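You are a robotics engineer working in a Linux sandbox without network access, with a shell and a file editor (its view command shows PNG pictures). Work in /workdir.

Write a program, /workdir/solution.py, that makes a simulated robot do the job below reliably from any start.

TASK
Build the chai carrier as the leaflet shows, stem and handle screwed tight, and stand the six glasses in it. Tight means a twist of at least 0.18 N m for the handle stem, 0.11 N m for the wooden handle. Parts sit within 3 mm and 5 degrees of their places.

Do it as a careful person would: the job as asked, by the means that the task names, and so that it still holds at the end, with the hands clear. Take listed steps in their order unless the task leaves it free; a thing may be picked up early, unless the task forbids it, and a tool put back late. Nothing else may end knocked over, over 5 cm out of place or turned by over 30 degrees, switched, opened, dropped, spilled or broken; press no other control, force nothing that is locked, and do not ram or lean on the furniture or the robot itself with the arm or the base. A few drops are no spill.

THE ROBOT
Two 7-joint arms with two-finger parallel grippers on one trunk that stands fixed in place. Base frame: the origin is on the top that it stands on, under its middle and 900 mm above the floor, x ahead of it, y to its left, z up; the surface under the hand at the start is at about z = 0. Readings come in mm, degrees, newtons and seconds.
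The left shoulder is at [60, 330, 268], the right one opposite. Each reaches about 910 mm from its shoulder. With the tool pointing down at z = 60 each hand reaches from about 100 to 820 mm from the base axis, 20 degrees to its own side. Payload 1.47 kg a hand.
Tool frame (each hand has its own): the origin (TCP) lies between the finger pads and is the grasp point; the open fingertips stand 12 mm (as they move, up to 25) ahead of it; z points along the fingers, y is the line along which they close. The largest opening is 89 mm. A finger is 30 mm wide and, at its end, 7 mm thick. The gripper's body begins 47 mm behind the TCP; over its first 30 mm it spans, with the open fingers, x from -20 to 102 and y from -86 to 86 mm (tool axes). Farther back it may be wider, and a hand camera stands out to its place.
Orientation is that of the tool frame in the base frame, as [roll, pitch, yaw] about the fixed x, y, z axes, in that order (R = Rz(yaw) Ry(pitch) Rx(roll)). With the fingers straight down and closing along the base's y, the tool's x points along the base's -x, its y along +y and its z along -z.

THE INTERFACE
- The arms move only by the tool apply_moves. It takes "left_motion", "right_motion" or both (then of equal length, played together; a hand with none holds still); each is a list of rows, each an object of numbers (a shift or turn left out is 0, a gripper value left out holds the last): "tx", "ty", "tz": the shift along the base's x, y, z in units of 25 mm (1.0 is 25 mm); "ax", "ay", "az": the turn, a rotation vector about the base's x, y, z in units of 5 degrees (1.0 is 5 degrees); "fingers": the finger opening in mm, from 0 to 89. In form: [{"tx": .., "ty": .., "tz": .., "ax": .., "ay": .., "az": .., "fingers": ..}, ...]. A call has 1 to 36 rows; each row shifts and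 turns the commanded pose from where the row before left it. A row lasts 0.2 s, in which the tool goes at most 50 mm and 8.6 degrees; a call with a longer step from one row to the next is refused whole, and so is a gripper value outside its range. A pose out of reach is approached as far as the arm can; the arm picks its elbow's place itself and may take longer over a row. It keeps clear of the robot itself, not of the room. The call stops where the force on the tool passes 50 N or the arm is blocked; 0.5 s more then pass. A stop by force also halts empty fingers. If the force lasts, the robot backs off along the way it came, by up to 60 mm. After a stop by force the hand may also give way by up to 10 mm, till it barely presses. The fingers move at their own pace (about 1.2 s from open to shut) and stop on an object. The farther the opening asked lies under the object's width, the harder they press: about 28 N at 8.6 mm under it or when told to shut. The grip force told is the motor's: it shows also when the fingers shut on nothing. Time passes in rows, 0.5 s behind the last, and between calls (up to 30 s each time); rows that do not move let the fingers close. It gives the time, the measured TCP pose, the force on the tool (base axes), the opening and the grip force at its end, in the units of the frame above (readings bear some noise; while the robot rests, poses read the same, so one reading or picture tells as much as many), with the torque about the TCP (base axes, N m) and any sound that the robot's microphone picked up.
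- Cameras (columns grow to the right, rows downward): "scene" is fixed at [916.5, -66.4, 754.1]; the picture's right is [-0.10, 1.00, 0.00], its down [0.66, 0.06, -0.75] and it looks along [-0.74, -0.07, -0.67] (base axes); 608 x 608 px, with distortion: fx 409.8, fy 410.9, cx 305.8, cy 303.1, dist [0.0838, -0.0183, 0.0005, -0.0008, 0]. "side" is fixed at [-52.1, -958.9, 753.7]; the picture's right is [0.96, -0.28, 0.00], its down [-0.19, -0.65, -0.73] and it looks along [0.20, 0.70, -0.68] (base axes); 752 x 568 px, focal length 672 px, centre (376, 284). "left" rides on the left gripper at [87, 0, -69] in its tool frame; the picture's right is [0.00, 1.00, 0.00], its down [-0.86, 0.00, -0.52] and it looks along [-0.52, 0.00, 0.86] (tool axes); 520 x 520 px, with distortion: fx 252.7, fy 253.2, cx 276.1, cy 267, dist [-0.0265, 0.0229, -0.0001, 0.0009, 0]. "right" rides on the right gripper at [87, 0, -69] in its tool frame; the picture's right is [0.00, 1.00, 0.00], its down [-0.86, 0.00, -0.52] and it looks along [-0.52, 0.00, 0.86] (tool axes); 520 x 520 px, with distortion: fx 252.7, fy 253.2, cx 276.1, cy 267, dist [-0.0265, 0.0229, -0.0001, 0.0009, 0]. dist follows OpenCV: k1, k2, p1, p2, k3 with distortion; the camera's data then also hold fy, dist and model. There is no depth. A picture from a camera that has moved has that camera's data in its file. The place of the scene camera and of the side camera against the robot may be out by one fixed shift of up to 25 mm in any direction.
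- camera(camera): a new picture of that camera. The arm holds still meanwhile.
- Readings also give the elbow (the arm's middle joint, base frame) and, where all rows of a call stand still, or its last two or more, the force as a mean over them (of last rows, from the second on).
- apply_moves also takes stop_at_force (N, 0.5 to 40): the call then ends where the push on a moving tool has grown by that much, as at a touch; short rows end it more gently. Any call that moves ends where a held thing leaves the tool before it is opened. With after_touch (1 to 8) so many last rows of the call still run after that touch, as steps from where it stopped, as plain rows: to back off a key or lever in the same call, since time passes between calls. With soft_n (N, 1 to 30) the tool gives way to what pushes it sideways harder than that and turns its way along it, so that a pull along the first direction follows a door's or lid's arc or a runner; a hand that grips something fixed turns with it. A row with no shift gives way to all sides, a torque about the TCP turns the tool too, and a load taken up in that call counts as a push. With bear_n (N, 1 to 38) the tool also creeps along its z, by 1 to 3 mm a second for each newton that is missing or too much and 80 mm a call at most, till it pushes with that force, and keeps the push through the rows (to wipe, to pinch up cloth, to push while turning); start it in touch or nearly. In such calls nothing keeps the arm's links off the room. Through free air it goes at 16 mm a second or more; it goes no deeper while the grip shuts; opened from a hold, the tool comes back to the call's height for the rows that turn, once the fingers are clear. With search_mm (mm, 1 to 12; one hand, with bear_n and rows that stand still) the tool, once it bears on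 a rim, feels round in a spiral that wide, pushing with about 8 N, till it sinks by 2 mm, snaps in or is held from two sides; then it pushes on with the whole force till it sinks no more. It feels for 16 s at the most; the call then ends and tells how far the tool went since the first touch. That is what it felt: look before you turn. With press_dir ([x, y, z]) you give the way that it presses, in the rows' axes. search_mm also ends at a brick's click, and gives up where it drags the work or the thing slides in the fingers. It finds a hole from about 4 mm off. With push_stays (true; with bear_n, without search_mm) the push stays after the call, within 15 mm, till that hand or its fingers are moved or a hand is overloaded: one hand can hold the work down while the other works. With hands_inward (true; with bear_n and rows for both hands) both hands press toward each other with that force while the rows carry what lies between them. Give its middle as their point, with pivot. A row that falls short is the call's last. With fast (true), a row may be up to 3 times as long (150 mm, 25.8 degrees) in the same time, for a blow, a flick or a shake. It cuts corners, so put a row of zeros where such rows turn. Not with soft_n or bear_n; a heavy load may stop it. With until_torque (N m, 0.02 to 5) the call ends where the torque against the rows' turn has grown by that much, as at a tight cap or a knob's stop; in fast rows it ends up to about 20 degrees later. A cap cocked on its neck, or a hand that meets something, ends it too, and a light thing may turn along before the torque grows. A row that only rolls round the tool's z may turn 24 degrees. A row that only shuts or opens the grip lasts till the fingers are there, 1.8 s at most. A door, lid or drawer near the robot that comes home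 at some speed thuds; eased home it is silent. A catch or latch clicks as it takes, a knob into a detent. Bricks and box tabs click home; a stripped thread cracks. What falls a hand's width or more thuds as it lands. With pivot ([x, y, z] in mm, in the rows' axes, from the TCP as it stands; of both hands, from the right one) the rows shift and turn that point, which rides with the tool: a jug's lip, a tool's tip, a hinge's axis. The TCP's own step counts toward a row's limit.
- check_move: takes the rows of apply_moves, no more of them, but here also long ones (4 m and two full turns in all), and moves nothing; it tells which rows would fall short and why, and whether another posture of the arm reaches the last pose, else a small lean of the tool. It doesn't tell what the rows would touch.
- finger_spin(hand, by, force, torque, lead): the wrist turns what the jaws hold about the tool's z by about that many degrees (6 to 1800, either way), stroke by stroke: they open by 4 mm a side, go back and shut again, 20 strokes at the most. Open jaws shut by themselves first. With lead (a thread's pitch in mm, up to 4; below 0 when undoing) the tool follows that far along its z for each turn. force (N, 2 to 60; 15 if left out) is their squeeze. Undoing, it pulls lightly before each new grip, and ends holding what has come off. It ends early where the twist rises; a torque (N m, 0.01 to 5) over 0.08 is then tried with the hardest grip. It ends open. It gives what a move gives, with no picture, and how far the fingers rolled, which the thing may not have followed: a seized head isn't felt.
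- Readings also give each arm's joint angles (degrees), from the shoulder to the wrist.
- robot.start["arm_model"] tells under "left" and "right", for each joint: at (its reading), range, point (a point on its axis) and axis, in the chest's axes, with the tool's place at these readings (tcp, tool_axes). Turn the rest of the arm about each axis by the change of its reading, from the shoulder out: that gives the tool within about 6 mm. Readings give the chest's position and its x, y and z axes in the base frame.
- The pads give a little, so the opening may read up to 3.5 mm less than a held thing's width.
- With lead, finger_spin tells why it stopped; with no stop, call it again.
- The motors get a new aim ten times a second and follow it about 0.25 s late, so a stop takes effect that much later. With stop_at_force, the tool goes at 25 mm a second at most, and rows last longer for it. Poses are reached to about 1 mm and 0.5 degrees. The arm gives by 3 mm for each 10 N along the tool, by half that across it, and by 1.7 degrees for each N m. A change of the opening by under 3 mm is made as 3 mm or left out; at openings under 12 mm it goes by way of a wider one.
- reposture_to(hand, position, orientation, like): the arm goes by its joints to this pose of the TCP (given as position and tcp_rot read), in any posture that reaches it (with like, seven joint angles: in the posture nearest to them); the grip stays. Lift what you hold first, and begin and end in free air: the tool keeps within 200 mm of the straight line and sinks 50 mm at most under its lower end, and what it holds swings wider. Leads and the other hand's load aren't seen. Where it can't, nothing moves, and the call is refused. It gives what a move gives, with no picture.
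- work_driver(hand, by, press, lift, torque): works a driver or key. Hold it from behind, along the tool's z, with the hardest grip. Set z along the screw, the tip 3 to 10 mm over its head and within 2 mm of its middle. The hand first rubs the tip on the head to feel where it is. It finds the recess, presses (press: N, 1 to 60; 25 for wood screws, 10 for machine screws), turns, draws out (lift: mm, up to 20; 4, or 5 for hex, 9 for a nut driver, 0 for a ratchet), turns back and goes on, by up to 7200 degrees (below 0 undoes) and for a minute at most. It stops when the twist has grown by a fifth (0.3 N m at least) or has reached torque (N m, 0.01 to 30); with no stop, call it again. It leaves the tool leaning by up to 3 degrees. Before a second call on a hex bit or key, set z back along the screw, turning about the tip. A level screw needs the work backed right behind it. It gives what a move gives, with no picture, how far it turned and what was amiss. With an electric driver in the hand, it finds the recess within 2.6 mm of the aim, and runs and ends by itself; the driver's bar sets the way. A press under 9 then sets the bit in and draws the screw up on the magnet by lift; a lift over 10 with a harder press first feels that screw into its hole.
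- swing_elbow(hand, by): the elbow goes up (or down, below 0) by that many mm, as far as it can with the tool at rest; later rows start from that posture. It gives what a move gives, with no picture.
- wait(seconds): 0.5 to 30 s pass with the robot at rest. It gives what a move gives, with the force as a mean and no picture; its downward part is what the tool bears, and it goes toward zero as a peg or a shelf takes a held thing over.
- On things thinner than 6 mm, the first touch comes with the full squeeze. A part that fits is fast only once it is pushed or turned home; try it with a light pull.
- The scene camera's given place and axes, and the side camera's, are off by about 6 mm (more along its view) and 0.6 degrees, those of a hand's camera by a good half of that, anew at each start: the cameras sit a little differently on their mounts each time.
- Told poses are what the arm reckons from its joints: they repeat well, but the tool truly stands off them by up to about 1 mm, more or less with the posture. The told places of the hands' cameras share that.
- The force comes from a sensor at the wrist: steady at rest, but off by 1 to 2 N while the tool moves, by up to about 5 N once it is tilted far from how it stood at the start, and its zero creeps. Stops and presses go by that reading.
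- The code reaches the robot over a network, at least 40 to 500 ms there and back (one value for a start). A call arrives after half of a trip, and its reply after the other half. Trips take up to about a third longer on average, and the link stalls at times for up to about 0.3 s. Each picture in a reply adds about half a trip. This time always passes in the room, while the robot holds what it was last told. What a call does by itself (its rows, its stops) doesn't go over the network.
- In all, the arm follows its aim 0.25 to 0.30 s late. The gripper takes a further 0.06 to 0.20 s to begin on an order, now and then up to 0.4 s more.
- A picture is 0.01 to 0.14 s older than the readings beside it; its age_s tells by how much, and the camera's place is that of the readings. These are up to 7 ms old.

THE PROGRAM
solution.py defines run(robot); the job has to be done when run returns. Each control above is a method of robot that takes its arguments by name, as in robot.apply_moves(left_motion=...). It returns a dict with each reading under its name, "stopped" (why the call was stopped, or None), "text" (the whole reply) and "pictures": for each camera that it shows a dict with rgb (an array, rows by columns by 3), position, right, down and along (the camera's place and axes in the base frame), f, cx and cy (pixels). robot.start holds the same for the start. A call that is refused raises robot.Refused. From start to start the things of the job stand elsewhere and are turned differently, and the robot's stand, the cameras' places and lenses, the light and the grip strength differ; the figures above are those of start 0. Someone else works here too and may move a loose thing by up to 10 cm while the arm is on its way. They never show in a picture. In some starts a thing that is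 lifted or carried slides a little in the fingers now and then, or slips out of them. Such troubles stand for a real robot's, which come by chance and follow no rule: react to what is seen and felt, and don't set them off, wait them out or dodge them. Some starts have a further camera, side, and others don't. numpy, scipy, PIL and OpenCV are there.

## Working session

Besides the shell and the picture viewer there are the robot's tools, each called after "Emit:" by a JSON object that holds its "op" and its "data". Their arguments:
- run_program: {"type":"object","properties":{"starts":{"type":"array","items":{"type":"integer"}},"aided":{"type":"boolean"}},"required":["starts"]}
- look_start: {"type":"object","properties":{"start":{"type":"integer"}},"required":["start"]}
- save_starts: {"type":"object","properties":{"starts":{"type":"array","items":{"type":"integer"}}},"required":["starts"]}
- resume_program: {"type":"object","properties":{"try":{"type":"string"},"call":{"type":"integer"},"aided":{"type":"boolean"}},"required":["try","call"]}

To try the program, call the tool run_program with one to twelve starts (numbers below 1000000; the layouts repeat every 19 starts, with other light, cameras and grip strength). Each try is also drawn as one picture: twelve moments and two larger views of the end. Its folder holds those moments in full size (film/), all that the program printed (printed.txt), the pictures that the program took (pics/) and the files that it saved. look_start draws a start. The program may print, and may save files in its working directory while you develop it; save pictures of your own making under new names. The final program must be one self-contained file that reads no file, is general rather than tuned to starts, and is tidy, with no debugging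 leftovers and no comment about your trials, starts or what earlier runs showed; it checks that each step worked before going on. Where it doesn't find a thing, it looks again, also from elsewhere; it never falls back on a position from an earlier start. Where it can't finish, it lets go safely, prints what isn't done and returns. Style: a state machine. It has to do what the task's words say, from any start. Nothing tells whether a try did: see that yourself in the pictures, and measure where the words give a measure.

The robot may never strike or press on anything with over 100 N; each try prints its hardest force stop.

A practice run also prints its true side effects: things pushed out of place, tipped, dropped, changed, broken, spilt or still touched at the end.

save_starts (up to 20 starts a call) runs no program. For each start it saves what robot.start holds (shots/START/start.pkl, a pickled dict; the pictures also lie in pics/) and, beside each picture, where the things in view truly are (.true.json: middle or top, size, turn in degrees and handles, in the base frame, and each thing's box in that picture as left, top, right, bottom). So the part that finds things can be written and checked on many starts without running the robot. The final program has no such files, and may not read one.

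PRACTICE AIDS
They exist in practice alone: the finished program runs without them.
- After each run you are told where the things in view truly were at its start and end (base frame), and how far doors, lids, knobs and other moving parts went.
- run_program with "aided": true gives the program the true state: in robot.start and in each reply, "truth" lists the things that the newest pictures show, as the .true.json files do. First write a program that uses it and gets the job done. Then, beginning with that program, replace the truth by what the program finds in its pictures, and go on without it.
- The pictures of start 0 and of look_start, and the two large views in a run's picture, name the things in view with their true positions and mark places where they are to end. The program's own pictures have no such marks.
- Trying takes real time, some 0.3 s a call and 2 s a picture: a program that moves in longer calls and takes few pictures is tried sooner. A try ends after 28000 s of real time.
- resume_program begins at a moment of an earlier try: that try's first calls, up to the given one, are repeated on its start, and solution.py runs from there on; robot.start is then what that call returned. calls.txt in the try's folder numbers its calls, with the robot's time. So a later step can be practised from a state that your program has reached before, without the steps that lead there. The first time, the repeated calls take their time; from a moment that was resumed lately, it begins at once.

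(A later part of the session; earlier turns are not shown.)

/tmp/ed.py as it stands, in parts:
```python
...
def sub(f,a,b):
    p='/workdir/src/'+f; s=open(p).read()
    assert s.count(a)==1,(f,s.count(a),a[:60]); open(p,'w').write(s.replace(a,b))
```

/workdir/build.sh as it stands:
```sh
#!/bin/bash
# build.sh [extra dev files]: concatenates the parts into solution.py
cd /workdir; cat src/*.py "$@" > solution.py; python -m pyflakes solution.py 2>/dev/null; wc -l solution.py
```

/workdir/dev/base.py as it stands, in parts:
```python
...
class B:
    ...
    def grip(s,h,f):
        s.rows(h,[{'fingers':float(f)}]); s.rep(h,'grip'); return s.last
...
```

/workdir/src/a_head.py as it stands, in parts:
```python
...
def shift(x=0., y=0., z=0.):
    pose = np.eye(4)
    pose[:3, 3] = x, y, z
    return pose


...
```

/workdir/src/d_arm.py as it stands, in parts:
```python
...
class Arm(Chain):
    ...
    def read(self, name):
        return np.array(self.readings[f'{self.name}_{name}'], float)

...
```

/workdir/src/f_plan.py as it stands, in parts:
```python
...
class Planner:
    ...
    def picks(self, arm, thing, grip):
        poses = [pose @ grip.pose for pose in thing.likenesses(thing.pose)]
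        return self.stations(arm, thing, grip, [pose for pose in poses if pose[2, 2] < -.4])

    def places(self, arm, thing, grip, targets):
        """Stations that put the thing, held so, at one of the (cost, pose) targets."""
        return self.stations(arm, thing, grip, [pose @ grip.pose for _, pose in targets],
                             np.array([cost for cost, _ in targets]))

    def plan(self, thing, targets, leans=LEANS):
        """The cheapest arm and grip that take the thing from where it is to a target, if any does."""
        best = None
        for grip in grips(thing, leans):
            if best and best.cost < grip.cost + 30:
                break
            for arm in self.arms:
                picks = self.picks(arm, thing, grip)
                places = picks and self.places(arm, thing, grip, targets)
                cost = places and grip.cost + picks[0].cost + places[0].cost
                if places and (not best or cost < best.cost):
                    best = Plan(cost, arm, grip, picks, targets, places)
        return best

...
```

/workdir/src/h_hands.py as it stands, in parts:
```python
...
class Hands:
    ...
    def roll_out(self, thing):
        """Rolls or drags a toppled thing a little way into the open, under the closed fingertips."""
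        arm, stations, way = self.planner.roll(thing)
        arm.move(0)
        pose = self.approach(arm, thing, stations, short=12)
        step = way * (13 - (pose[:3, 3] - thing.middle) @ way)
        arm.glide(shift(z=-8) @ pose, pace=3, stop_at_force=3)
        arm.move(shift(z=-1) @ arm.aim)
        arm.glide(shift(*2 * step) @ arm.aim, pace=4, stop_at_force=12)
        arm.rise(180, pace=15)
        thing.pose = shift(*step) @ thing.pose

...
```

```bash
cd /workdir && cat src/i_job.py; cat dev/x_log.py; cat dev/tr.sh; cat /tmp/ed.py
```

```text
# ---------------------------------------------------------------- the job

class Job:
    """The state machine. Each state does one piece of work and names the next state."""

    MOST_TROUBLES = 14
    MOST_STEPS = 90

    def __init__(self, robot):
        self.world, readings = World(), dict(robot.start)
        self.arms = right, left = [Arm(robot, name, readings, self.world) for name in ('right', 'left')]
        right.other, left.other = left, right
        self.eyes = Eyes(robot, self.world, self.arms)
        self.planner = Planner(self.world, self.arms)
        self.hands = Hands(self.world, self.eyes, self.planner)
        self.troubles = []

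    def run(self):
        state = self.survey
        for _ in range(self.MOST_STEPS):
            try:
                state = state()
            except Trouble as trouble:
                self.troubles.append(str(trouble))
                state = self.recover
            if state is None:
                return
            if len(self.troubles) > self.MOST_TROUBLES:
                break
        self.give_up()

    # Helpers

    def next_step(self):
        kind = self.world.due()
        if kind in TWISTS and self.world.built(kind):
            return self.screw_tight
        return {'pillar': self.fit_part, 'rack': self.fit_part, 'stem': self.start_thread, 'glass': self.stand_glass,
                'handle': self.start_thread, None: self.verify}[kind]

    def view_from(self, arm, choices):
        """A view from the cheapest of the (cost, pose) choices that the arm reaches, as a list of one or none."""
        costs, poses = zip(*choices)
        stations = arm.stations(poses, np.array(costs), arm.bulk(89), [], 0)
        return [self.eyes.look(arm)] if stations and self.hands.hover(arm, stations) else []

    def sweep(self, arm, x):
        """Views of the arm's side of the table from high up."""
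        return [view for y in ((380, 170, -40) if arm.shoulder[1] > 0 else (-540, -330, -110))
                for view in self.view_from(arm, [(cost, shift(x, y, 380) @ tool(yaw, lean)) for cost, yaw, lean in
                                                 ((0, 0, 15), (5, 20, 15), (5, -20, 15), (10, 180, 22))])]

    def circle_base(self, arm):
        """Three views of the base with the hand turned all round."""
        x, y, _ = self.world.one('base').place
        over = shift(np.clip(x, 250, 330), np.clip(y, arm.shoulder[1] - 510, arm.shoulder[1] + 510), 240)
        stations = arm.stations([over @ tool(yaw) for yaw in range(0, 360, 15)], 0, arm.bulk(89), [], 0)
        wound = 120 * np.sign(arm.shoulder[1])
        self.hands.hover(arm, sorted(stations, key=lambda station: station.cost + .3 * abs(station.posture[6] - wound)))
        views, step = [self.eyes.look(arm)], min(arm.roll_room(1) / 2, 120)
        for _ in range(2):
            arm.move(*rolled(arm.aim, step), twist=23)
            views.append(self.eyes.look(arm))
        return views

    def fetch(self, kind, seats, leans=LEANS):
        """Brings a loose part over one of the seats: the arm and that seat, or None if it had to make room first."""
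        base = self.world.one('base')
        parts = sorted(self.world.loose(kind), key=lambda part: (not part.upright, norm(part.place - base.place)))
        if not parts:
            raise Trouble(f'no loose {kind} was found')
        seats = [(0, pose) for seat in seats for pose in parts[0].likenesses(seat)]
        targets = [(0, base.pose @ seat) for _, seat in seats]
        ready = [part for part in parts if part.upright or kind == 'pillar']
        for part in ready:
            plan = self.planner.plan(part, targets, leans)
            if plan:
                if kind == 'rack':
                    self.hands.hover(plan.arm, plan.places)
                    self.confirm([self.eyes.look(plan.arm)])
                self.hands.pick(part, plan)
                return plan.arm, self.hands.carry(plan.arm, seats, base)
        if ready:
            self.hands.make_room(ready[0], targets, leans)
        else:
            self.hands.set_aside(parts[0])
        return None

    def confirm(self, views, *parts):
        """Checks that the carrier is in its place, and the parts in their seats."""
        if not self.eyes.follow_carrier(views):
            raise Trouble('the carrier is not where it was')
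        for part in parts:
            if not self.eyes.shows(views, part):
                part.seat = None
                raise Trouble(f'the {part.kind} does not show in its seat')

    # States

    def survey(self):
        """Looks the table over with both hands, again from elsewhere if something is missing."""
        views = []
        for x in 330, 230:
            for arm in self.arms[::-1]:
                views += self.sweep(arm, x)
                self.eyes.find_carrier(views)
                if arm not in self.eyes.calibrated and self.world.all('base'):
                    views += self.circle_base(arm)
                    self.eyes.calibrate(arm, views)
            if len(self.eyes.calibrated) == 2 and self.eyes.find_parts(views):
                break
        return self.next_step() if self.world.built('pillar') else self.clear_site

    def clear_site(self):
        """Sees to it that all seats on the base are in reach, and stands the stem up while there is room for that."""
        pose, in_way = self.planner.site()
        lying_stems = [stem for stem in self.world.loose('stem') if not stem.upright]
        if in_way:
            self.hands.set_aside(in_way[0], [Thing('base', pose)])
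        elif not np.allclose(pose, self.world.one('base').pose, atol=.01):
            self.hands.slide_base(pose)
        elif lying_stems:
            self.hands.set_aside(lying_stems[0])
        else:
            return self.next_step()
        return self.clear_site

    def fit_part(self):
        """Sets a pillar in its hole, or the rack on the pillars."""
        kind = self.world.due()
        brought = self.fetch(kind, self.world.open_seats(kind))
        if brought:
            arm, seat = brought
            part = arm.load
            self.hands.push_home(arm, self.hands.insert(arm, self.world.one('base').pose @ seat), seat)
            self.confirm([self.eyes.look(arm)], part)
        return self.next_step()

    def start_thread(self):
        """Sets the stem or the handle on its stud, so that the handle will end along the carrier."""
        kind = self.world.due()
        brought = self.fetch(kind, [seat @ turn(z=82) for seat in self.world.open_seats(kind)], leans=(0,))
        if brought:
            arm, seat = brought
            pose = self.hands.insert(arm, self.world.one('base').pose @ seat)
            arm.glide(pose @ inverse(arm.hold), pace=1, stop_at_force=4)
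            arm.move(shift(z=-1.5) @ arm.aim)
            arm.load.seat = seat
            self.world.move(arm.load, pose)
            if norm((arm.hold @ arm.grip.pose)[:3, 3]) > 4:
                self.hands.release(arm, shift(z=5) @ pose, seat)
        return self.next_step()

    def screw_tight(self):
        part = self.world.one(self.world.due())
        arm = next((arm for arm in self.arms if arm.load is part), None)
        if arm is None:
            plan = self.planner.plan(part, [(0, pose) for pose in part.likenesses(part.pose)], leans=(0,))
            if not plan:
                raise Trouble(f'no grip turns the {part.kind}')
            self.hands.grasp(part, plan)
            arm = plan.arm
        try:
            self.hands.screw(arm)
        finally:
            self.hands.release(arm, part.pose, part.seat)
        return self.next_step()

    def stand_glass(self):
        seats = self.world.open_seats('glass')
        middle = [seat for seat in seats if seat[0, 3] == 0]
        brought = self.fetch('glass', middle or seats)
        if brought:
            arm, seat = brought
            glass = arm.load
            self.hands.set_down(arm, self.world.one('base').pose @ seat, seat)
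            self.confirm([self.eyes.look(arm)], glass)
        return self.next_step()

    def verify(self):
        """Looks the finished carrier over and takes the hands away."""
        self.confirm([view for arm in self.arms for view in self.sweep(arm, 330)], *self.world.built('glass'))
        for arm in self.arms:
            arm.park()
        print('The chai carrier is built and the six glasses stand in it.')

    def recover(self):
        """Frees and raises the hands after a trouble."""
        for arm in self.arms:
            if arm.load and arm.holds() and arm.load.seat is None:
                self.hands.put_back(arm)
            arm.load = None
            if arm.aim[2, 3] < 200:
                arm.move(min(arm.opening + 10, 89), shift(z=24) @ arm.aim, pace=8)
            arm.rise(240)
        return self.survey

    def give_up(self):
        """Lets go of what the hands hold, on whatever is below, and tells what is left."""
        for arm in self.arms:
            try:
                if arm.load:
                    arm.glide(shift(z=10 - arm.aim[2, 3]) @ arm.aim, pace=5, stop_at_force=4)
                    arm.glide(arm.grip.opening)
                    arm.load = None
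                arm.rise(250, pace=15)
            except Trouble as trouble:
                self.troubles.append(str(trouble))
        left = [f'{kind} ({len(self.world.open_seats(kind))})' for kind in SEATS if self.world.open_seats(kind)]
        left += [f'tightening the {kind}' for kind in TWISTS if not any(part.tight for part in self.world.built(kind))]
        print('Not done:', ', '.join(left) or 'parking the arms')
        print('Last troubles:', '; '.join(self.troubles[-3:]))


def run(robot):
    Job(robot).run()
# ---- development logging (never in the final file)
import pickle, time, traceback
np.set_printoptions(precision=1,suppress=True,linewidth=200)
KINDS={'carrier base':'base','glass rack':'rack','brass pillar':'pillar','chai glass':'glass','handle stem':'stem','wooden handle':'handle'}
LOG=open('log.txt','w',buffering=1); J=[None]; N=[0]; TRUTH=[[]]; SEEN={}; T0=time.time()
def log(*a): print('%6.1f'%J[0].arms[0].readings['clock'],*a,file=LOG)
def desc(x):
    if isinstance(x,Thing): return f'{x.kind}{x.middle.round(0)}'
    if isinstance(x,Arm): return x.name
    if isinstance(x,Plan): return f'plan({x.cost:.0f},{x.arm.name},g{x.grip.cost:.0f})'
    if isinstance(x,np.ndarray) and x.shape==(4,4): return f'{x[:3,3]}'
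    if isinstance(x,(str,int,float,bool,np.floating,np.bool_)) or x is None: return str(round(x,1) if isinstance(x,float) else x)
    return ''
def trace(cls,name,after=None,before=True):
    f=getattr(cls,name)
    def g(s,*a,**k):
        if before: log(name,*[desc(x) for x in a])
        try: r=f(s,*a,**k)
        except Trouble as t:
            if not getattr(t,'told',0): t.told=1; log('TROUBLE in',name,':',t)
            raise
        if after: after(s,r,*a)
        return r
    setattr(cls,name,g)
for n in 'survey clear_site fit_part start_thread screw_tight stand_glass verify recover give_up'.split(): trace(Job,n)
for n in 'put_back set_aside slide_base roll_out'.split(): trace(Hands,n)
def true_of(kind,c):
    ts=[t for t in TRUTH[0] if KINDS[t['name']]==kind]
    return min(ts,key=lambda t:norm(t['centre']-c)) if ts else None
def cmp(thing,pose=None):
    th=Thing(thing.kind,thing.pose if pose is None else pose); t=true_of(th.kind,th.middle)
    return '' if not t else f"true-est {t['centre']-th.middle} yaw {t['yaw']} est {heading(th.pose[:,0]):.1f} tilt {t['tilt']}"
trace(Hands,'grasp',lambda s,r,thing,plan: log('  grasped w',plan.arm.opening,'hold',plan.arm.hold[:3,3],'F',plan.arm.read('wrist_force'),'q',plan.arm.posture))
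trace(Hands,'insert',lambda s,r,arm,pose,*a: log('  inserted off',(r-pose)[:2,3],'F',arm.read('wrist_force'),'T',arm.readings[arm.name+'_torque']),False)
trace(Hands,'lower',lambda s,r,arm,pose: log('  lowered %.1f'%r,'SLID' if abs(r)>2.5 else '',(arm.pose@arm.hold-pose)[:2,3],'F',arm.read('wrist_force')),False)
trace(Eyes,'follow',lambda s,r,views,thing,*a: log('  follow',desc(thing),'LOST' if r is None else ('moved %s '%(r-thing.pose)[:2,3]+cmp(thing,r)),'score %.2f seen %.2f'%LAST[0][1:]),False)
trace(Eyes,'shows',lambda s,r,views,thing: (r or len(views)==1 or thing.seat is not None) and log('  shows',desc(thing),r,'score %.2f'%LAST[0].score,(LAST[0].pose-thing.pose)[:3,3],cmp(thing)),False)
def _insp(s,r,a):
    th=Thing(a.load.kind,a.pose@a.hold); t=true_of(th.kind,th.middle)
    d=None if not t else (t['centre']-th.middle)@a.pose[:3,:3]
    log('  inspect',a.hold[:3,3],'w',a.opening,'true-est(tool)',d,'tilt',t and t['tilt'],'est tilt %.1f'%np.degrees(np.arccos(min(1,th.pose[2,2]))),'MISSED' if t and norm(d)>3.5 else '')
trace(Eyes,'inspect',_insp,False)
trace(Hands,'enter',lambda s,r,arm,pose,*a: (r is None or norm((r-pose)[:2,3])>.1 or abs(r-pose).max()>.001) and log('  PECKS',None if r is None else (r-pose)[:2,3]),False)
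trace(Eyes,'newcomers',lambda s,r,*a: r and log('  NEWCOMER',desc(s.world.things[-1]),cmp(s.world.things[-1])),False)
trace(Eyes,'find_parts',lambda s,r,*a: log('  parts',r,*[desc(t)+'*'*(t.seat is not None)+'_'*(not t.upright) for t in s.world.things if t.kind in COUNTS]),False)
LAST=[Sighting(np.eye(4),0,0)]; _fit=fit
def fit(*a,**k): LAST[0]=_fit(*a,**k); return LAST[0]
def _look(s,arm):
    r=s.robot.camera(camera=arm.name); d=dict(r['pictures'][arm.name]); TRUTH[0]=[t for t in r.get('truth') or [] if t['name'] in KINDS]
    tag=[f.name for f in traceback.extract_stack() if f.name in('run','roll_out','sweep','circle_base','grasp','carry','inspect','fetch','fit_part','stand_glass')][-1]; tag={'fit_part':'confirm','stand_glass':'confirm'}.get(tag,tag)
    d.update(truth=r.get('truth'),tool=arm.pose,w=arm.opening,arm=arm.name,load=arm.load and arm.load.kind,hold=arm.hold,mount=arm.mount,
             world=[(t.kind,t.pose,t.seat) for t in s.world.things],clock=arm.readings['clock'])
    pickle.dump(d,open(f'p{N[0]:03d}_{tag}.pkl','wb'))
    if tag not in('sweep','circle_base'): log('  picture',N[0],tag)
    N[0]+=1; return View(r['pictures'][arm.name],arm)
Eyes.look=_look
_call=Arm.call; CALLS=open('moves.txt','w',buffering=1)
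def _c(s,control,**k):
    try: r=_call(s,control,**k)
    except Refusal as t: log('  REFUSED',t,s.name,s.posture,'->',np.array(k.get('like',[])),'other',s.other.posture); raise
    R=s.readings; snd=[l for l in R['text'].split('\n') if 'sound' in l or 'heard' in l]
    print('%6.1f'%R['clock'],control,s.name,len(k.get(s.name+'_motion',[])),{x:k[x] for x in k if x in('stop_at_force','until_torque')},s.pose[:3,3],'w',s.opening,'F',s.read('wrist_force'),'T',R[s.name+'_torque'],'q',s.posture,(r or '')[:70],snd or '',file=CALLS)
    if snd or r and not(set(k)&{'stop_at_force','until_torque'}) or r and 'left the' in r: log('  EVENT',control,r,snd,s.pose[:3,3])
    return r
Arm.call=_c
_screw=Hands.screw
def _s(s,arm):
    p=arm.load; y=heading(p.seat[:,0])
    try: _screw(s,arm)
    finally: log('  screwed',p.kind,'turned %.0f'%p.turned,'yaw %.0f -> %.0f'%(y,heading(p.seat[:,0])),'T',arm.readings[arm.name+'_torque'],'z',arm.pose[2,3])
Hands.screw=_s
def run(robot):
    j=J[0]=Job(robot)
    try: j.run()
    finally: log('END troubles',len(j.troubles),'real %.0f cpu %.0f'%(time.time()-T0,time.process_time())); print('troubles',len(j.troubles))
Job.MOST_TROUBLES=4
_next=Job.next_step
def _n(s):
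    if s.arms[0].readings['clock']>1500: s.troubles+=['dev time limit']*9
    return _next(s)
Job.next_step=_n
#!/bin/bash
# tr.sh RUN: the events of each start
for d in $(ls -d /workdir/runs/$1_* | sort -V); do echo "== $(basename $d)"; grep "RESULT\|TROUBLE\|NEWCOMER\|EVENT\|END\|ORACLE\|SLID\|PECKS\|MISSED\|screwed\|set_aside\|roll_out\|DROP\|ODD\|slide_base\|put_back\|parts False" $d/log.txt | cut -c1-${2:-150}; echo "   refusals: $(grep -c REFUSED $d/log.txt)"; done
import sys
def sub(f,a,b):
    p='/workdir/src/'+f; s=open(p).read()
    assert s.count(a)==1,(f,s.count(a),a[:60]); open(p,'w').write(s.replace(a,b))
```

```bash
cd /workdir && export OMP_NUM_THREADS=1 OPENBLAS_NUM_THREADS=1 && python - <<'E'
exec(open('/tmp/ed.py').read())
sub('f_plan.py',"cost = places and grip.cost + picks[0].cost + places[0].cost","cost = places and grip.cost + picks[0].cost + places[0].cost + 24 / len(places)")
sub('h_hands.py',"thing.pose = shift(*step) @ thing.pose","thing.pose = shift(*step * (2 if thing.kind == 'handle' else 1)) @ thing.pose")
E
grep -n "plan.cost < 85" src/f_plan.py; ./build.sh && (timeout 550 python dev/dry.py 0:10 > /tmp/dry_a.txt 2>&1 & timeout 550 python dev/dry.py 10:19 > /tmp/dry_b.txt 2>&1; wait); cut -c1-160 /tmp/dry_a.txt | tail -25; cut -c1-160 /tmp/dry_b.txt | tail -25
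```

```text
117:        if thing.upright or plan and plan.cost < 85:
1648 solution.py
0 OK  sim 849 cpu 26 put stem[185. 120.]_; put stem[275.  15.]  
1 OK  sim 905 cpu 25 put base[218. -33.]; put stem[200. 135.]; put handle[245. 165.]  
2 OK  sim 887 cpu 19 put glass[260.  60.]; put base[ 308. -238.]; put stem[125. -90.]  
3 OK  sim 932 cpu 32 put stem[110. -90.]_; put stem[ 125. -105.]; put handle[305. 240.]  
4 OK  sim 867 cpu 26 put stem[350. -75.]_; put stem[ 380. -120.]  
5 OK  sim 898 cpu 30 put stem[380. 105.]_; put stem[335. 105.]; put handle[305. 135.]  
6 OK  sim 872 cpu 21 put stem[110. -75.]_; put stem[215. 105.]  
7 OK  sim 879 cpu 21 put stem[140. 105.]_; put stem[170. 120.]  
8 OK  sim 890 cpu 26 put base[ 274. -185.]; put stem[200. 135.]_; put stem[110. -90.]  
9 OK  sim 880 cpu 24 put base[ 294. -251.]; put stem[245. 180.]_; put stem[290. 180.]  
10 OK  sim 865 cpu 18 put base[ 305. -239.]; put stem[140. -60.]  
11 OK  sim 831 cpu 19 put base[ 286. -195.]; put stem[110. -90.]  
12 OK  sim 837 cpu 21 grasp stem[ 148. -223.]_ right cost 151 grip 15 ; put stem[410. -90.]_; put stem[215.  -0.]  
13 OK  sim 869 cpu 21 put base[210. -91.]; put stem[410. -30.]  
14 OK  sim 865 cpu 23 put stem[305.  90.]_; put stem[110. -90.]  
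15 OK  sim 860 cpu 21 put stem[170. 105.]  
16 OK  sim 884 cpu 24 put stem[245. 180.]_; put stem[110. -45.]  
17 OK  sim 854 cpu 17 put base[ 314. -244.]; put stem[155. 135.]  
18 OK  sim 910 cpu 24 put glass[305.  45.]; put stem[215.  90.]_; put stem[245. 150.]  
```

```bash
cd /workdir && ./build.sh dev/x_log.py && python -c "import ast;ast.parse(open('solution.py').read())"
```

```text
1729 solution.py
```

Emit:
{"op": "run_program", "data": {"starts": [207,199,192,200,203,204,205,191,193,195,202,208], "aided": true}}

```text
start 207: the program ran to its end; ended at 749 s after 447 calls; force stops 0; side effects: none; picture: runs/035_start207/film.png
truly, at the start (base frame, mm): carrier base middle [254.0, -256.0, 39.0], turned -88.0 degrees; glass rack middle [145.0, -587.0, 23.0], turned -60.0 degrees; brass pillar middle [377.0, -436.0, 36.0], turned 89.0 degrees; brass pillar middle [377.0, -476.0, 36.0], turned 89.0 degrees; brass pillar middle [377.0, -516.0, 36.0], turned 89.0 degrees; brass pillar middle [376.0, -556.0, 36.0], turned 89.0 degrees; chai glass middle [92.0, -198.0, 43.0], turned -150.0 degrees; chai glass middle [258.0, -64.0, 43.0], turned 12.0 degrees; chai glass middle [273.0, 43.0, 43.0], turned 103.0 degrees; chai glass middle [354.0, -52.0, 43.0], turned 140.0 degrees; chai glass middle [338.0, 133.0, 43.0], turned 34.0 degrees; chai glass middle [133.0, 27.0, 43.0], turned 140.0 degrees; handle stem middle [125.0, -84.0, 13.0], turned 52.0 degrees; wooden handle middle [376.0, -608.0, 32.0], turned -1.0 degrees; leaflet middle [529.0, -69.0, 133.0], turned -90.0 degrees; plate rest middle [145.0, -587.0, 10.0], turned -60.0 degrees
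truly, at the end (base frame, mm): carrier base middle [303.0, -233.0, 39.0], turned -88.0 degrees; glass rack middle [303.0, -233.0, 59.0], turned 92.0 degrees; brass pillar middle [379.0, -349.0, 36.0], turned 105.0 degrees; brass pillar middle [371.0, -113.0, 36.0], turned 107.0 degrees; brass pillar middle [227.0, -118.0, 36.0], turned 28.0 degrees; brass pillar middle [235.0, -354.0, 36.0], turned -124.0 degrees; chai glass middle [258.0, -157.0, 59.0], turned -163.0 degrees; chai glass middle [347.0, -233.0, 59.0], turned -49.0 degrees; chai glass middle [346.0, -154.0, 59.0], turned 88.0 degrees; chai glass middle [261.0, -235.0, 59.0], turned 78.0 degrees; chai glass middle [263.0, -312.0, 59.0], turned -149.0 degrees; chai glass middle [352.0, -310.0, 59.0], turned 31.0 degrees; handle stem middle [303.0, -233.0, 107.0], turned 50.0 degrees; wooden handle middle [303.0, -233.0, 156.0], turned 89.0 degrees; plate rest middle [145.0, -587.0, 10.0], turned -60.0 degrees
truly, parts that move: spray bottle trigger turns from 0 (shut) to 20 (open) degrees: -0 at the start, -0 to -0 on the way, -0 at the end
The chai carrier is built and the six glasses stand in it.
troubles 0

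start 199: the program ran to its end; ended at 920 s after 498 calls; force stops 0; side effects: none; picture: runs/035_start199/film.png
truly, at the start (base frame, mm): carrier base middle [258.0, -252.0, 39.0], turned 179.0 degrees; glass rack middle [221.0, -543.0, 23.0], turned -100.0 degrees; brass pillar middle [429.0, -380.0, 36.0], turned 90.0 degrees; brass pillar middle [429.0, -420.0, 36.0], turned 90.0 degrees; brass pillar middle [429.0, -460.0, 36.0], turned 90.0 degrees; brass pillar middle [429.0, -500.0, 36.0], turned 90.0 degrees; chai glass middle [132.0, 160.0, 43.0], turned 144.0 degrees; chai glass middle [306.0, -88.0, 43.0], turned -178.0 degrees; chai glass middle [389.0, 22.0, 43.0], turned 69.0 degrees; chai glass middle [254.0, 70.0, 43.0], turned 167.0 degrees; chai glass middle [406.0, 233.0, 43.0], turned 172.0 degrees; chai glass middle [108.0, -1.0, 43.0], turned 133.0 degrees; handle stem middle [213.0, -114.0, 13.0], turned -14.0 degrees; wooden handle middle [429.0, -552.0, 32.0], turned 0.0 degrees; leaflet middle [578.0, -67.0, 133.0], turned -94.0 degrees; spray bottle trigger middle [767.0, -94.0, 225.0], turned to -0.0 degrees (shut 0.0, open 20.0)
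truly, at the end (base frame, mm): carrier base middle [295.0, -250.0, 39.0], turned -161.0 degrees; glass rack middle [295.0, -250.0, 59.0], turned 19.0 degrees; brass pillar middle [383.0, -143.0, 36.0], turned 127.0 degrees; brass pillar middle [430.0, -279.0, 36.0], turned 39.0 degrees; brass pillar middle [207.0, -357.0, 36.0], turned 179.0 degrees; brass pillar middle [160.0, -221.0, 36.0], turned -48.0 degrees; chai glass middle [236.0, -316.0, 59.0], turned 95.0 degrees; chai glass middle [310.0, -291.0, 59.0], turned 171.0 degrees; chai glass middle [281.0, -209.0, 59.0], turned 36.0 degrees; chai glass middle [385.0, -265.0, 59.0], turned 155.0 degrees; chai glass middle [208.0, -233.0, 59.0], turned 66.0 degrees; chai glass middle [355.0, -182.0, 59.0], turned 149.0 degrees; handle stem middle [295.0, -250.0, 107.0], turned 8.0 degrees; wooden handle middle [295.0, -250.0, 156.0], turned 42.0 degrees; plate rest middle [222.0, -543.0, 10.0], turned -100.0 degrees
truly, parts that move: spray bottle trigger turns from 0 (shut) to 20 (open) degrees: -0 at the start, -0 to -0 on the way, -0 at the end
The chai carrier is built and the six glasses stand in it.
troubles 1

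start 192: the program ran to its end; ended at 1008 s after 561 calls; force stops 0; side effects: none; picture: runs/035_start192/film.png
truly, at the start (base frame, mm): carrier base middle [224.0, -250.0, 39.0], turned -90.0 degrees; glass rack middle [133.0, -550.0, 23.0], turned -99.0 degrees; brass pillar middle [379.0, -430.0, 36.0], turned 90.0 degrees; brass pillar middle [379.0, -470.0, 36.0], turned 90.0 degrees; brass pillar middle [379.0, -510.0, 36.0], turned 90.0 degrees; brass pillar middle [379.0, -550.0, 36.0], turned 90.0 degrees; chai glass middle [362.0, -279.0, 43.0], turned 113.0 degrees; chai glass middle [288.0, -67.0, 43.0], turned -70.0 degrees; chai glass middle [48.0, -233.0, 43.0], turned 19.0 degrees; chai glass middle [359.0, 25.0, 43.0], turned 133.0 degrees; chai glass middle [366.0, 123.0, 43.0], turned -93.0 degrees; chai glass middle [215.0, 155.0, 43.0], turned 175.0 degrees; handle stem middle [149.0, 40.0, 13.0], turned -113.0 degrees; wooden handle middle [379.0, -602.0, 32.0], turned 0.0 degrees; watering can middle [600.0, -470.0, 105.0], turned 160.0 degrees; leaflet middle [540.0, -106.0, 133.0], turned -82.0 degrees
truly, at the end (base frame, mm): carrier base middle [309.0, -239.0, 39.0], turned -90.0 degrees; glass rack middle [309.0, -240.0, 59.0], turned 90.0 degrees; brass pillar middle [380.0, -358.0, 36.0], turned 34.0 degrees; brass pillar middle [381.0, -122.0, 36.0], turned -24.0 degrees; brass pillar middle [237.0, -122.0, 36.0], turned 3.0 degrees; brass pillar middle [236.0, -357.0, 36.0], turned -126.0 degrees; chai glass middle [355.0, -164.0, 59.0], turned -149.0 degrees; chai glass middle [352.0, -241.0, 59.0], turned 9.0 degrees; chai glass middle [265.0, -162.0, 59.0], turned -15.0 degrees; chai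 glass middle [266.0, -241.0, 59.0], turned 22.0 degrees; chai glass middle [353.0, -319.0, 59.0], turned 67.0 degrees; chai glass middle [263.0, -316.0, 59.0], turned -69.0 degrees; handle stem middle [309.0, -239.0, 107.0], turned -136.0 degrees; wooden handle middle [309.0, -239.0, 156.0], turned 87.0 degrees; plate rest middle [133.0, -550.0, 10.0], turned -99.0 degrees
The chai carrier is built and the six glasses stand in it.
troubles 1

start 200: the program ran to its end; ended at 834 s after 516 calls; force stops 0; side effects: none; picture: runs/035_start200/film.png
truly, at the start (base frame, mm): carrier base middle [245.0, -251.0, 39.0], turned -89.0 degrees; glass rack middle [153.0, -533.0, 23.0], turned -87.0 degrees; brass pillar middle [379.0, -430.0, 36.0], turned 90.0 degrees; brass pillar middle [379.0, -470.0, 36.0], turned 90.0 degrees; brass pillar middle [379.0, -510.0, 36.0], turned 90.0 degrees; brass pillar middle [379.0, -550.0, 36.0], turned 90.0 degrees; chai glass middle [232.0, 11.0, 43.0], turned -42.0 degrees; chai glass middle [317.0, 198.0, 43.0], turned 148.0 degrees; chai glass middle [335.0, -55.0, 43.0], turned 69.0 degrees; chai glass middle [327.0, 75.0, 43.0], turned 12.0 degrees; chai glass middle [16.0, -144.0, 43.0], turned 111.0 degrees; chai glass middle [108.0, 115.0, 43.0], turned -52.0 degrees; handle stem middle [174.0, 214.0, 13.0], turned -34.0 degrees; wooden handle middle [379.0, -602.0, 32.0], turned 0.0 degrees; leaflet middle [544.0, -36.0, 133.0], turned -87.0 degrees; plate rest middle [153.0, -533.0, 10.0], turned -87.0 degrees
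truly, at the end (base frame, mm): carrier base middle [296.0, -217.0, 39.0], turned -100.0 degrees; glass rack middle [296.0, -217.0, 59.0], turned 80.0 degrees; brass pillar middle [347.0, -345.0, 36.0], turned 103.0 degrees; brass pillar middle [244.0, -89.0, 36.0], turned -157.0 degrees; brass pillar middle [387.0, -112.0, 36.0], turned -55.0 degrees; brass pillar middle [205.0, -321.0, 36.0], turned 152.0 degrees; chai glass middle [254.0, -209.0, 59.0], turned 47.0 degrees; chai glass middle [240.0, -288.0, 59.0], turned -50.0 degrees; chai glass middle [340.0, -225.0, 59.0], turned 153.0 degrees; chai glass middle [328.0, -302.0, 59.0], turned -98.0 degrees; chai glass middle [268.0, -133.0, 59.0], turned 19.0 degrees; chai glass middle [352.0, -148.0, 59.0], turned -46.0 degrees; handle stem middle [296.0, -217.0, 107.0], turned -115.0 degrees; wooden handle middle [296.0, -217.0, 156.0], turned 79.0 degrees; plate rest middle [153.0, -534.0, 10.0], turned -87.0 degrees
truly, parts that move: spray bottle trigger turns from 0 (shut) to 20 (open) degrees: -0 at the start, -0 to -0 on the way, -0 at the end
The chai carrier is built and the six glasses stand in it.
troubles 1

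start 203: the program ran to its end; ended at 805 s after 442 calls; force stops 0; side effects: none; picture: runs/035_start203/film.png
truly, at the start (base frame, mm): carrier base middle [198.0, -91.0, 39.0], turned -65.0 degrees; glass rack middle [263.0, -414.0, 23.0], turned -97.0 degrees; brass pillar middle [429.0, -280.0, 36.0], turned 90.0 degrees; brass pillar middle [429.0, -320.0, 36.0], turned 90.0 degrees; brass pillar middle [429.0, -360.0, 36.0], turned 90.0 degrees; brass pillar middle [429.0, -400.0, 36.0], turned 90.0 degrees; chai glass middle [389.0, -177.0, 43.0], turned 142.0 degrees; chai glass middle [314.0, 132.0, 43.0], turned -155.0 degrees; chai glass middle [411.0, 124.0, 43.0], turned -156.0 degrees; chai glass middle [341.0, 226.0, 43.0], turned -139.0 degrees; chai glass middle [96.0, 208.0, 43.0], turned 163.0 degrees; chai glass middle [195.0, 206.0, 43.0], turned 127.0 degrees; handle stem middle [394.0, -51.0, 13.0], turned 120.0 degrees; wooden handle middle [429.0, -452.0, 32.0], turned 0.0 degrees; leaflet middle [610.0, 55.0, 133.0], turned -91.0 degrees; parts board middle [429.0, -370.0, 12.0], turned -90.0 degrees
truly, at the end (base frame, mm): carrier base middle [207.0, -91.0, 39.0], turned -76.0 degrees; glass rack middle [208.0, -90.0, 59.0], turned 104.0 degrees; brass pillar middle [306.0, -188.0, 36.0], turned 0.0 degrees; brass pillar middle [249.0, 41.0, 36.0], turned 139.0 degrees; brass pillar middle [108.0, 6.0, 36.0], turned -37.0 degrees; brass pillar middle [167.0, -223.0, 36.0], turned -131.0 degrees; chai glass middle [250.0, -79.0, 59.0], turned 124.0 degrees; chai glass middle [165.0, -102.0, 59.0], turned 170.0 degrees; chai glass middle [229.0, -4.0, 59.0], turned -54.0 degrees; chai glass middle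 [184.0, -177.0, 59.0], turned 46.0 degrees; chai glass middle [145.0, -26.0, 59.0], turned -57.0 degrees; chai glass middle [268.0, -157.0, 59.0], turned -115.0 degrees; handle stem middle [207.0, -91.0, 107.0], turned 126.0 degrees; wooden handle middle [207.0, -91.0, 156.0], turned 106.0 degrees
truly, parts that move: spray bottle trigger turns from 0 (shut) to 20 (open) degrees: -0 at the start, -0 to -0 on the way, -0 at the end
The chai carrier is built and the six glasses stand in it.
troubles 0

start 204: the program ran to its end; ended at 740 s after 434 calls; force stops 0; side effects: none; picture: runs/035_start204/film.png
truly, at the start (base frame, mm): carrier base middle [276.0, -99.0, 39.0], turned -92.0 degrees; glass rack middle [262.0, -394.0, 23.0], turned -98.0 degrees; brass pillar middle [429.0, -280.0, 36.0], turned 90.0 degrees; brass pillar middle [429.0, -320.0, 36.0], turned 90.0 degrees; brass pillar middle [429.0, -360.0, 36.0], turned 90.0 degrees; brass pillar middle [429.0, -400.0, 36.0], turned 90.0 degrees; chai glass middle [333.0, 246.0, 43.0], turned 14.0 degrees; chai glass middle [193.0, 105.0, 43.0], turned 94.0 degrees; chai glass middle [406.0, 115.0, 43.0], turned -90.0 degrees; chai glass middle [420.0, -127.0, 43.0], turned 14.0 degrees; chai glass middle [422.0, 255.0, 43.0], turned 99.0 degrees; chai glass middle [109.0, 84.0, 43.0], turned -90.0 degrees; handle stem middle [113.0, -85.0, 13.0], turned -94.0 degrees; wooden handle middle [429.0, -452.0, 32.0], turned 0.0 degrees; leaflet middle [593.0, 65.0, 133.0], turned -87.0 degrees; parts board middle [429.0, -370.0, 12.0], turned -90.0 degrees
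truly, at the end (base frame, mm): carrier base middle [277.0, -98.0, 39.0], turned -92.0 degrees; glass rack middle [277.0, -98.0, 59.0], turned 88.0 degrees; brass pillar middle [345.0, -218.0, 36.0], turned 89.0 degrees; brass pillar middle [352.0, 18.0, 36.0], turned 129.0 degrees; brass pillar middle [208.0, 22.0, 36.0], turned 46.0 degrees; brass pillar middle [201.0, -213.0, 36.0], turned -106.0 degrees; chai glass middle [235.0, -20.0, 59.0], turned -107.0 degrees; chai glass middle [232.0, -95.0, 59.0], turned 73.0 degrees; chai glass middle [318.0, -177.0, 59.0], turned -28.0 degrees; chai glass middle [321.0, -98.0, 59.0], turned 26.0 degrees; chai glass middle [230.0, -175.0, 59.0], turned 175.0 degrees; chai glass middle [323.0, -22.0, 59.0], turned -89.0 degrees; handle stem middle [277.0, -98.0, 107.0], turned -58.0 degrees; wooden handle middle [277.0, -98.0, 156.0], turned 90.0 degrees
The chai carrier is built and the six glasses stand in it.
troubles 0

start 205: the program ran to its end; ended at 1461 s after 951 calls; force stops 0; side effects: none; picture: runs/035_start205/film.png
truly, at the start (base frame, mm): carrier base middle [255.0, -114.0, 39.0], turned -83.0 degrees; glass rack middle [211.0, -417.0, 23.0], turned -94.0 degrees; brass pillar middle [429.0, -280.0, 36.0], turned 90.0 degrees; brass pillar middle [429.0, -320.0, 36.0], turned 90.0 degrees; brass pillar middle [429.0, -360.0, 36.0], turned 90.0 degrees; brass pillar middle [429.0, -400.0, 36.0], turned 90.0 degrees; chai glass middle [261.0, 97.0, 43.0], turned 105.0 degrees; chai glass middle [314.0, 233.0, 43.0], turned 57.0 degrees; chai glass middle [272.0, 357.0, 43.0], turned 153.0 degrees; chai glass middle [77.0, 141.0, 43.0], turned -77.0 degrees; chai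 glass middle [417.0, -54.0, 43.0], turned -53.0 degrees; chai glass middle [373.0, 82.0, 43.0], turned 102.0 degrees; handle stem middle [401.0, 313.0, 13.0], turned 80.0 degrees; wooden handle middle [429.0, -452.0, 32.0], turned 0.0 degrees; leaflet middle [604.0, 36.0, 133.0], turned -94.0 degrees; spray bottle trigger middle [767.0, 6.0, 225.0], turned to -0.0 degrees (shut 0.0, open 20.0)
truly, at the end (base frame, mm): carrier base middle [259.0, -116.0, 39.0], turned -83.0 degrees; glass rack middle [259.0, -116.0, 59.0], turned 97.0 degrees; brass pillar middle [344.0, -224.0, 36.0], turned 111.0 degrees; brass pillar middle [316.0, 10.0, 36.0], turned 149.0 degrees; brass pillar middle [173.0, -7.0, 36.0], turned 174.0 degrees; brass pillar middle [201.0, -241.0, 36.0], turned -89.0 degrees; chai glass middle [295.0, -33.0, 59.0], turned 105.0 degrees; chai glass middle [208.0, -45.0, 59.0], turned 117.0 degrees; chai glass middle [226.0, -196.0, 59.0], turned 153.0 degrees; chai glass middle [313.0, -189.0, 59.0], turned -64.0 degrees; chai glass middle [301.0, -112.0, 59.0], turned -25.0 degrees; chai glass middle [216.0, -119.0, 59.0], turned 145.0 degrees; handle stem middle [259.0, -116.0, 107.0], turned -145.0 degrees; wooden handle middle [259.0, -116.0, 156.0], turned 98.0 degrees; plate rest middle [213.0, -418.0, 10.0], turned -94.0 degrees
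truly, parts that move: spray bottle trigger turns from 0 (shut) to 20 (open) degrees: -0 at the start, -0 to -0 on the way, -0 at the end
The chai carrier is built and the six glasses stand in it.
troubles 4

start 191: the program ran to its end; ended at 1075 s after 528 calls; force stops 0; side effects: none; picture: runs/035_start191/film.png
truly, at the start (base frame, mm): carrier base middle [206.0, -34.0, 39.0], turned -173.0 degrees; glass rack middle [222.0, -336.0, 23.0], turned -91.0 degrees; brass pillar middle [429.0, -180.0, 36.0], turned 90.0 degrees; brass pillar middle [429.0, -220.0, 36.0], turned 90.0 degrees; brass pillar middle [429.0, -260.0, 36.0], turned 90.0 degrees; brass pillar middle [429.0, -300.0, 36.0], turned 90.0 degrees; chai glass middle [396.0, 74.0, 43.0], turned 90.0 degrees; chai glass middle [301.0, 186.0, 43.0], turned -166.0 degrees; chai glass middle [186.0, 291.0, 43.0], turned 4.0 degrees; chai glass middle [387.0, 257.0, 43.0], turned 81.0 degrees; chai glass middle [375.0, 359.0, 43.0], turned 23.0 degrees; chai glass middle [276.0, 308.0, 43.0], turned 96.0 degrees; handle stem middle [110.0, 147.0, 13.0], turned 11.0 degrees; wooden handle middle [429.0, -352.0, 32.0], turned 0.0 degrees; leaflet middle [587.0, 226.0, 133.0], turned -85.0 degrees; spray bottle trigger middle [767.0, 106.0, 225.0], turned to -0.0 degrees (shut 0.0, open 20.0)
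truly, at the end (base frame, mm): carrier base middle [218.0, -35.0, 39.0], turned -176.0 degrees; glass rack middle [218.0, -35.0, 59.0], turned 4.0 degrees; brass pillar middle [341.0, -98.0, 36.0], turned 110.0 degrees; brass pillar middle [331.0, 45.0, 36.0], turned 148.0 degrees; brass pillar middle [106.0, -115.0, 36.0], turned -64.0 degrees; brass pillar middle [96.0, 29.0, 36.0], turned -13.0 degrees; chai glass middle [222.0, -79.0, 59.0], turned 109.0 degrees; chai glass middle [217.0, 9.0, 59.0], turned -155.0 degrees; chai glass middle [293.0, 12.0, 59.0], turned -1.0 degrees; chai glass middle [299.0, -74.0, 59.0], turned 92.0 degrees; chai glass middle [143.0, -86.0, 59.0], turned -155.0 degrees; chai glass middle [138.0, 4.0, 59.0], turned 75.0 degrees; handle stem middle [218.0, -35.0, 107.0], turned -85.0 degrees; wooden handle middle [218.0, -35.0, 156.0], turned -177.0 degrees
truly, parts that move: spray bottle trigger turns from 0 (shut) to 20 (open) degrees: -0 at the start, -0 to -0 on the way, -0 at the end
The chai carrier is built and the six glasses stand in it.
troubles 1

start 193: the program ran to its end; ended at 940 s after 574 calls; force stops 0; side effects: none; picture: runs/035_start193/film.png
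truly, at the start (base frame, mm): carrier base middle [274.0, 0.0, 39.0], turned -90.0 degrees; glass rack middle [257.0, -343.0, 23.0], turned -103.0 degrees; brass pillar middle [429.0, -180.0, 36.0], turned 90.0 degrees; brass pillar middle [429.0, -220.0, 36.0], turned 90.0 degrees; brass pillar middle [429.0, -260.0, 36.0], turned 90.0 degrees; brass pillar middle [429.0, -300.0, 36.0], turned 90.0 degrees; chai glass middle [109.0, 136.0, 43.0], turned 46.0 degrees; chai glass middle [359.0, 395.0, 43.0], turned 49.0 degrees; chai glass middle [93.0, 28.0, 43.0], turned 76.0 degrees; chai glass middle [375.0, 275.0, 43.0], turned 59.0 degrees; chai glass middle [413.0, 126.0, 43.0], turned -18.0 degrees; chai glass middle [231.0, 224.0, 43.0], turned 129.0 degrees; handle stem middle [115.0, -67.0, 13.0], turned -134.0 degrees; wooden handle middle [429.0, -352.0, 32.0], turned 0.0 degrees; watering can middle [650.0, -220.0, 105.0], turned 160.0 degrees; parts board middle [429.0, -270.0, 12.0], turned -90.0 degrees
truly, at the end (base frame, mm): carrier base middle [275.0, 2.0, 39.0], turned -90.0 degrees; glass rack middle [275.0, 1.0, 59.0], turned -90.0 degrees; brass pillar middle [346.0, -117.0, 36.0], turned 104.0 degrees; brass pillar middle [204.0, 120.0, 36.0], turned 166.0 degrees; brass pillar middle [348.0, 119.0, 36.0], turned 135.0 degrees; brass pillar middle [203.0, -116.0, 36.0], turned 129.0 degrees; chai glass middle [230.0, -76.0, 59.0], turned 51.0 degrees; chai glass middle [232.0, 79.0, 59.0], turned -85.0 degrees; chai glass middle [231.0, 3.0, 59.0], turned 49.0 degrees; chai glass middle [321.0, -79.0, 59.0], turned -124.0 degrees; chai glass middle [319.0, 3.0, 59.0], turned -34.0 degrees; chai glass middle [319.0, 80.0, 59.0],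 turned 118.0 degrees; handle stem middle [275.0, 2.0, 107.0], turned 15.0 degrees; wooden handle middle [86.0, 247.0, 12.0], turned 47.0 degrees; parts board middle [429.0, -269.0, 12.0], turned -90.0 degrees; watering can middle [650.0, -220.0, 105.0], turned 160.0 degrees
truly, parts that move: spray bottle trigger turns from 0 (shut) to 20 (open) degrees: -0 at the start, -0 to -0 on the way, -0 at the end
Not done: handle (1), tightening the handle
Last troubles: stopped (left hand): the held thing left the tool; the commanded pose is now the measured one; no finger reaches the handle; no finger reaches the handle
troubles 5

start 195: the program ran to its end; ended at 832 s after 464 calls; force stops 0; side effects: none; picture: runs/035_start195/film.png
truly, at the start (base frame, mm): carrier base middle [220.0, -56.0, 39.0], turned -7.0 degrees; glass rack middle [243.0, -347.0, 23.0], turned -69.0 degrees; brass pillar middle [429.0, -180.0, 36.0], turned 90.0 degrees; brass pillar middle [429.0, -220.0, 36.0], turned 90.0 degrees; brass pillar middle [429.0, -260.0, 36.0], turned 90.0 degrees; brass pillar middle [429.0, -300.0, 36.0], turned 90.0 degrees; chai glass middle [190.0, 123.0, 43.0], turned -155.0 degrees; chai glass middle [235.0, 437.0, 43.0], turned 175.0 degrees; chai glass middle [83.0, 170.0, 43.0], turned 114.0 degrees; chai glass middle [356.0, 220.0, 43.0], turned -152.0 degrees; chai glass middle [395.0, 304.0, 43.0], turned 179.0 degrees; chai glass middle [288.0, 317.0, 43.0], turned 150.0 degrees; handle stem middle [242.0, 226.0, 13.0], turned -167.0 degrees; wooden handle middle [429.0, -352.0, 32.0], turned 0.0 degrees; parts board middle [429.0, -270.0, 12.0], turned -90.0 degrees; watering can middle [650.0, -220.0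, 105.0], turned 160.0 degrees
truly, at the end (base frame, mm): carrier base middle [222.0, -55.0, 39.0], turned -7.0 degrees; glass rack middle [222.0, -55.0, 59.0], turned -7.0 degrees; brass pillar middle [330.0, -141.0, 36.0], turned 87.0 degrees; brass pillar middle [347.0, 2.0, 36.0], turned 102.0 degrees; brass pillar middle [114.0, 30.0, 36.0], turned 176.0 degrees; brass pillar middle [96.0, -112.0, 36.0], turned -100.0 degrees; chai glass middle [228.0, -12.0, 59.0], turned -116.0 degrees; chai glass middle [139.0, -91.0, 59.0], turned -43.0 degrees; chai glass middle [216.0, -99.0, 59.0], turned 126.0 degrees; chai glass middle [293.0, -108.0, 59.0], turned -107.0 degrees; chai glass middle [151.0, -4.0, 59.0], turned 116.0 degrees; chai glass middle [305.0, -22.0, 59.0], turned 173.0 degrees; handle stem middle [222.0, -55.0, 107.0], turned -61.0 degrees; wooden handle middle [222.0, -55.0, 156.0], turned 177.0 degrees
truly, parts that move: spray bottle trigger turns from 0 (shut) to 20 (open) degrees: -0 at the start, -0 to -0 on the way, -0 at the end
The chai carrier is built and the six glasses stand in it.
troubles 0

start 202: the program ran to its end; ended at 1294 s after 714 calls; force stops 0; side effects: none; picture: runs/035_start202/film.png
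truly, at the start (base frame, mm): carrier base middle [274.0, -200.0, 39.0], turned -90.0 degrees; glass rack middle [267.0, -524.0, 23.0], turned -79.0 degrees; brass pillar middle [429.0, -380.0, 36.0], turned 90.0 degrees; brass pillar middle [429.0, -420.0, 36.0], turned 90.0 degrees; brass pillar middle [429.0, -460.0, 36.0], turned 90.0 degrees; brass pillar middle [429.0, -500.0, 36.0], turned 90.0 degrees; chai glass middle [313.0, 267.0, 43.0], turned -5.0 degrees; chai glass middle [80.0, -85.0, 43.0], turned -47.0 degrees; chai glass middle [224.0, 102.0, 43.0], turned -76.0 degrees; chai glass middle [422.0, -269.0, 43.0], turned 34.0 degrees; chai glass middle [355.0, 33.0, 43.0], turned -130.0 degrees; chai glass middle [141.0, 61.0, 43.0], turned -80.0 degrees; handle stem middle [148.0, -223.0, 13.0], turned -125.0 degrees; wooden handle middle [429.0, -552.0, 32.0], turned 0.0 degrees; leaflet middle [592.0, -51.0, 133.0], turned -89.0 degrees; spray bottle trigger middle [767.0, -94.0, 225.0], turned to -0.0 degrees (shut 0.0, open 20.0)
truly, at the end (base frame, mm): carrier base middle [273.0, -201.0, 39.0], turned -91.0 degrees; glass rack middle [273.0, -202.0, 59.0], turned 89.0 degrees; brass pillar middle [343.0, -321.0, 36.0], turned -177.0 degrees; brass pillar middle [346.0, -85.0, 36.0], turned 149.0 degrees; brass pillar middle [203.0, -83.0, 36.0], turned 102.0 degrees; brass pillar middle [199.0, -319.0, 36.0], turned -137.0 degrees; chai glass middle [228.0, -282.0, 59.0], turned 146.0 degrees; chai glass middle [231.0, -203.0, 59.0], turned -115.0 degrees; chai glass middle [230.0, -124.0, 59.0], turned -15.0 degrees; chai glass middle [316.0, -203.0, 59.0], turned 52.0 degrees; chai glass middle [321.0, -125.0, 59.0], turned 77.0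 degrees; chai glass middle [317.0, -282.0, 59.0], turned -167.0 degrees; handle stem middle [273.0, -201.0, 107.0], turned 175.0 degrees; wooden handle middle [273.0, -201.0, 156.0], turned 92.0 degrees; plate rest middle [268.0, -525.0, 10.0], turned -79.0 degrees
truly, parts that move: spray bottle trigger turns from 0 (shut) to 20 (open) degrees: -0 at the start, -0 to -0 on the way, -0 at the end
The chai carrier is built and the six glasses stand in it.
troubles 2

start 208: the program ran to its end; ended at 1107 s after 684 calls; force stops 0; side effects: none; picture: runs/035_start208/film.png
truly, at the start (base frame, mm): carrier base middle [255.0, -117.0, 39.0], turned 169.0 degrees; glass rack middle [255.0, -385.0, 23.0], turned -77.0 degrees; brass pillar middle [429.0, -280.0, 36.0], turned 90.0 degrees; brass pillar middle [429.0, -320.0, 36.0], turned 90.0 degrees; brass pillar middle [429.0, -360.0, 36.0], turned 90.0 degrees; brass pillar middle [429.0, -400.0, 36.0], turned 90.0 degrees; chai glass middle [236.0, 109.0, 43.0], turned -179.0 degrees; chai glass middle [116.0, 50.0, 43.0], turned 38.0 degrees; chai glass middle [366.0, 122.0, 43.0], turned 179.0 degrees; chai glass middle [122.0, 215.0, 43.0], turned 45.0 degrees; chai glass middle [247.0, 285.0, 43.0], turned 82.0 degrees; chai glass middle [370.0, 221.0, 43.0], turned 111.0 degrees; handle stem middle [262.0, 189.0, 13.0], turned 146.0 degrees; wooden handle middle [429.0, -452.0, 32.0], turned 0.0 degrees; leaflet middle [580.0, 134.0, 133.0], turned -90.0 degrees; watering can middle [650.0, -320.0, 105.0], turned 160.0 degrees
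truly, at the end (base frame, mm): carrier base middle [258.0, -118.0, 39.0], turned 169.0 degrees; glass rack middle [258.0, -118.0, 59.0], turned -11.0 degrees; brass pillar middle [360.0, -211.0, 36.0], turned 98.0 degrees; brass pillar middle [387.0, -70.0, 36.0], turned 108.0 degrees; brass pillar middle [156.0, -25.0, 36.0], turned 110.0 degrees; brass pillar middle [129.0, -166.0, 36.0], turned -104.0 degrees; chai glass middle [268.0, -73.0, 59.0], turned -151.0 degrees; chai glass middle [251.0, -162.0, 59.0], turned 31.0 degrees; chai glass middle [345.0, -89.0, 59.0], turned 180.0 degrees; chai glass middle [327.0, -175.0, 59.0], turned 159.0 degrees; chai glass middle [192.0, -60.0, 59.0], turned 69.0 degrees; chai glass middle [173.0, -147.0, 59.0], turned -89.0 degrees; handle stem middle [258.0, -118.0, 107.0], turned 83.0 degrees; wooden handle middle [429.0, -452.0, 32.0], turned -3.0 degrees; parts board middle [430.0, -370.0, 12.0], turned -90.0 degrees; watering can middle [650.0, -320.0, 105.0], turned 160.0 degrees
truly, parts that move: spray bottle trigger turns from 0 (shut) to 20 (open) degrees: -0 at the start, -0 to -0 on the way, -0 at the end
Not done: handle (1), tightening the handle
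Last troubles: the arm fell short; stopped in row 5 (right hand): the held thing left the tool; the commanded pose is now the measured one; stopped in row 4 (right hand): the held thing left the tool; the commanded pose is now the measured one
troubles 5
```

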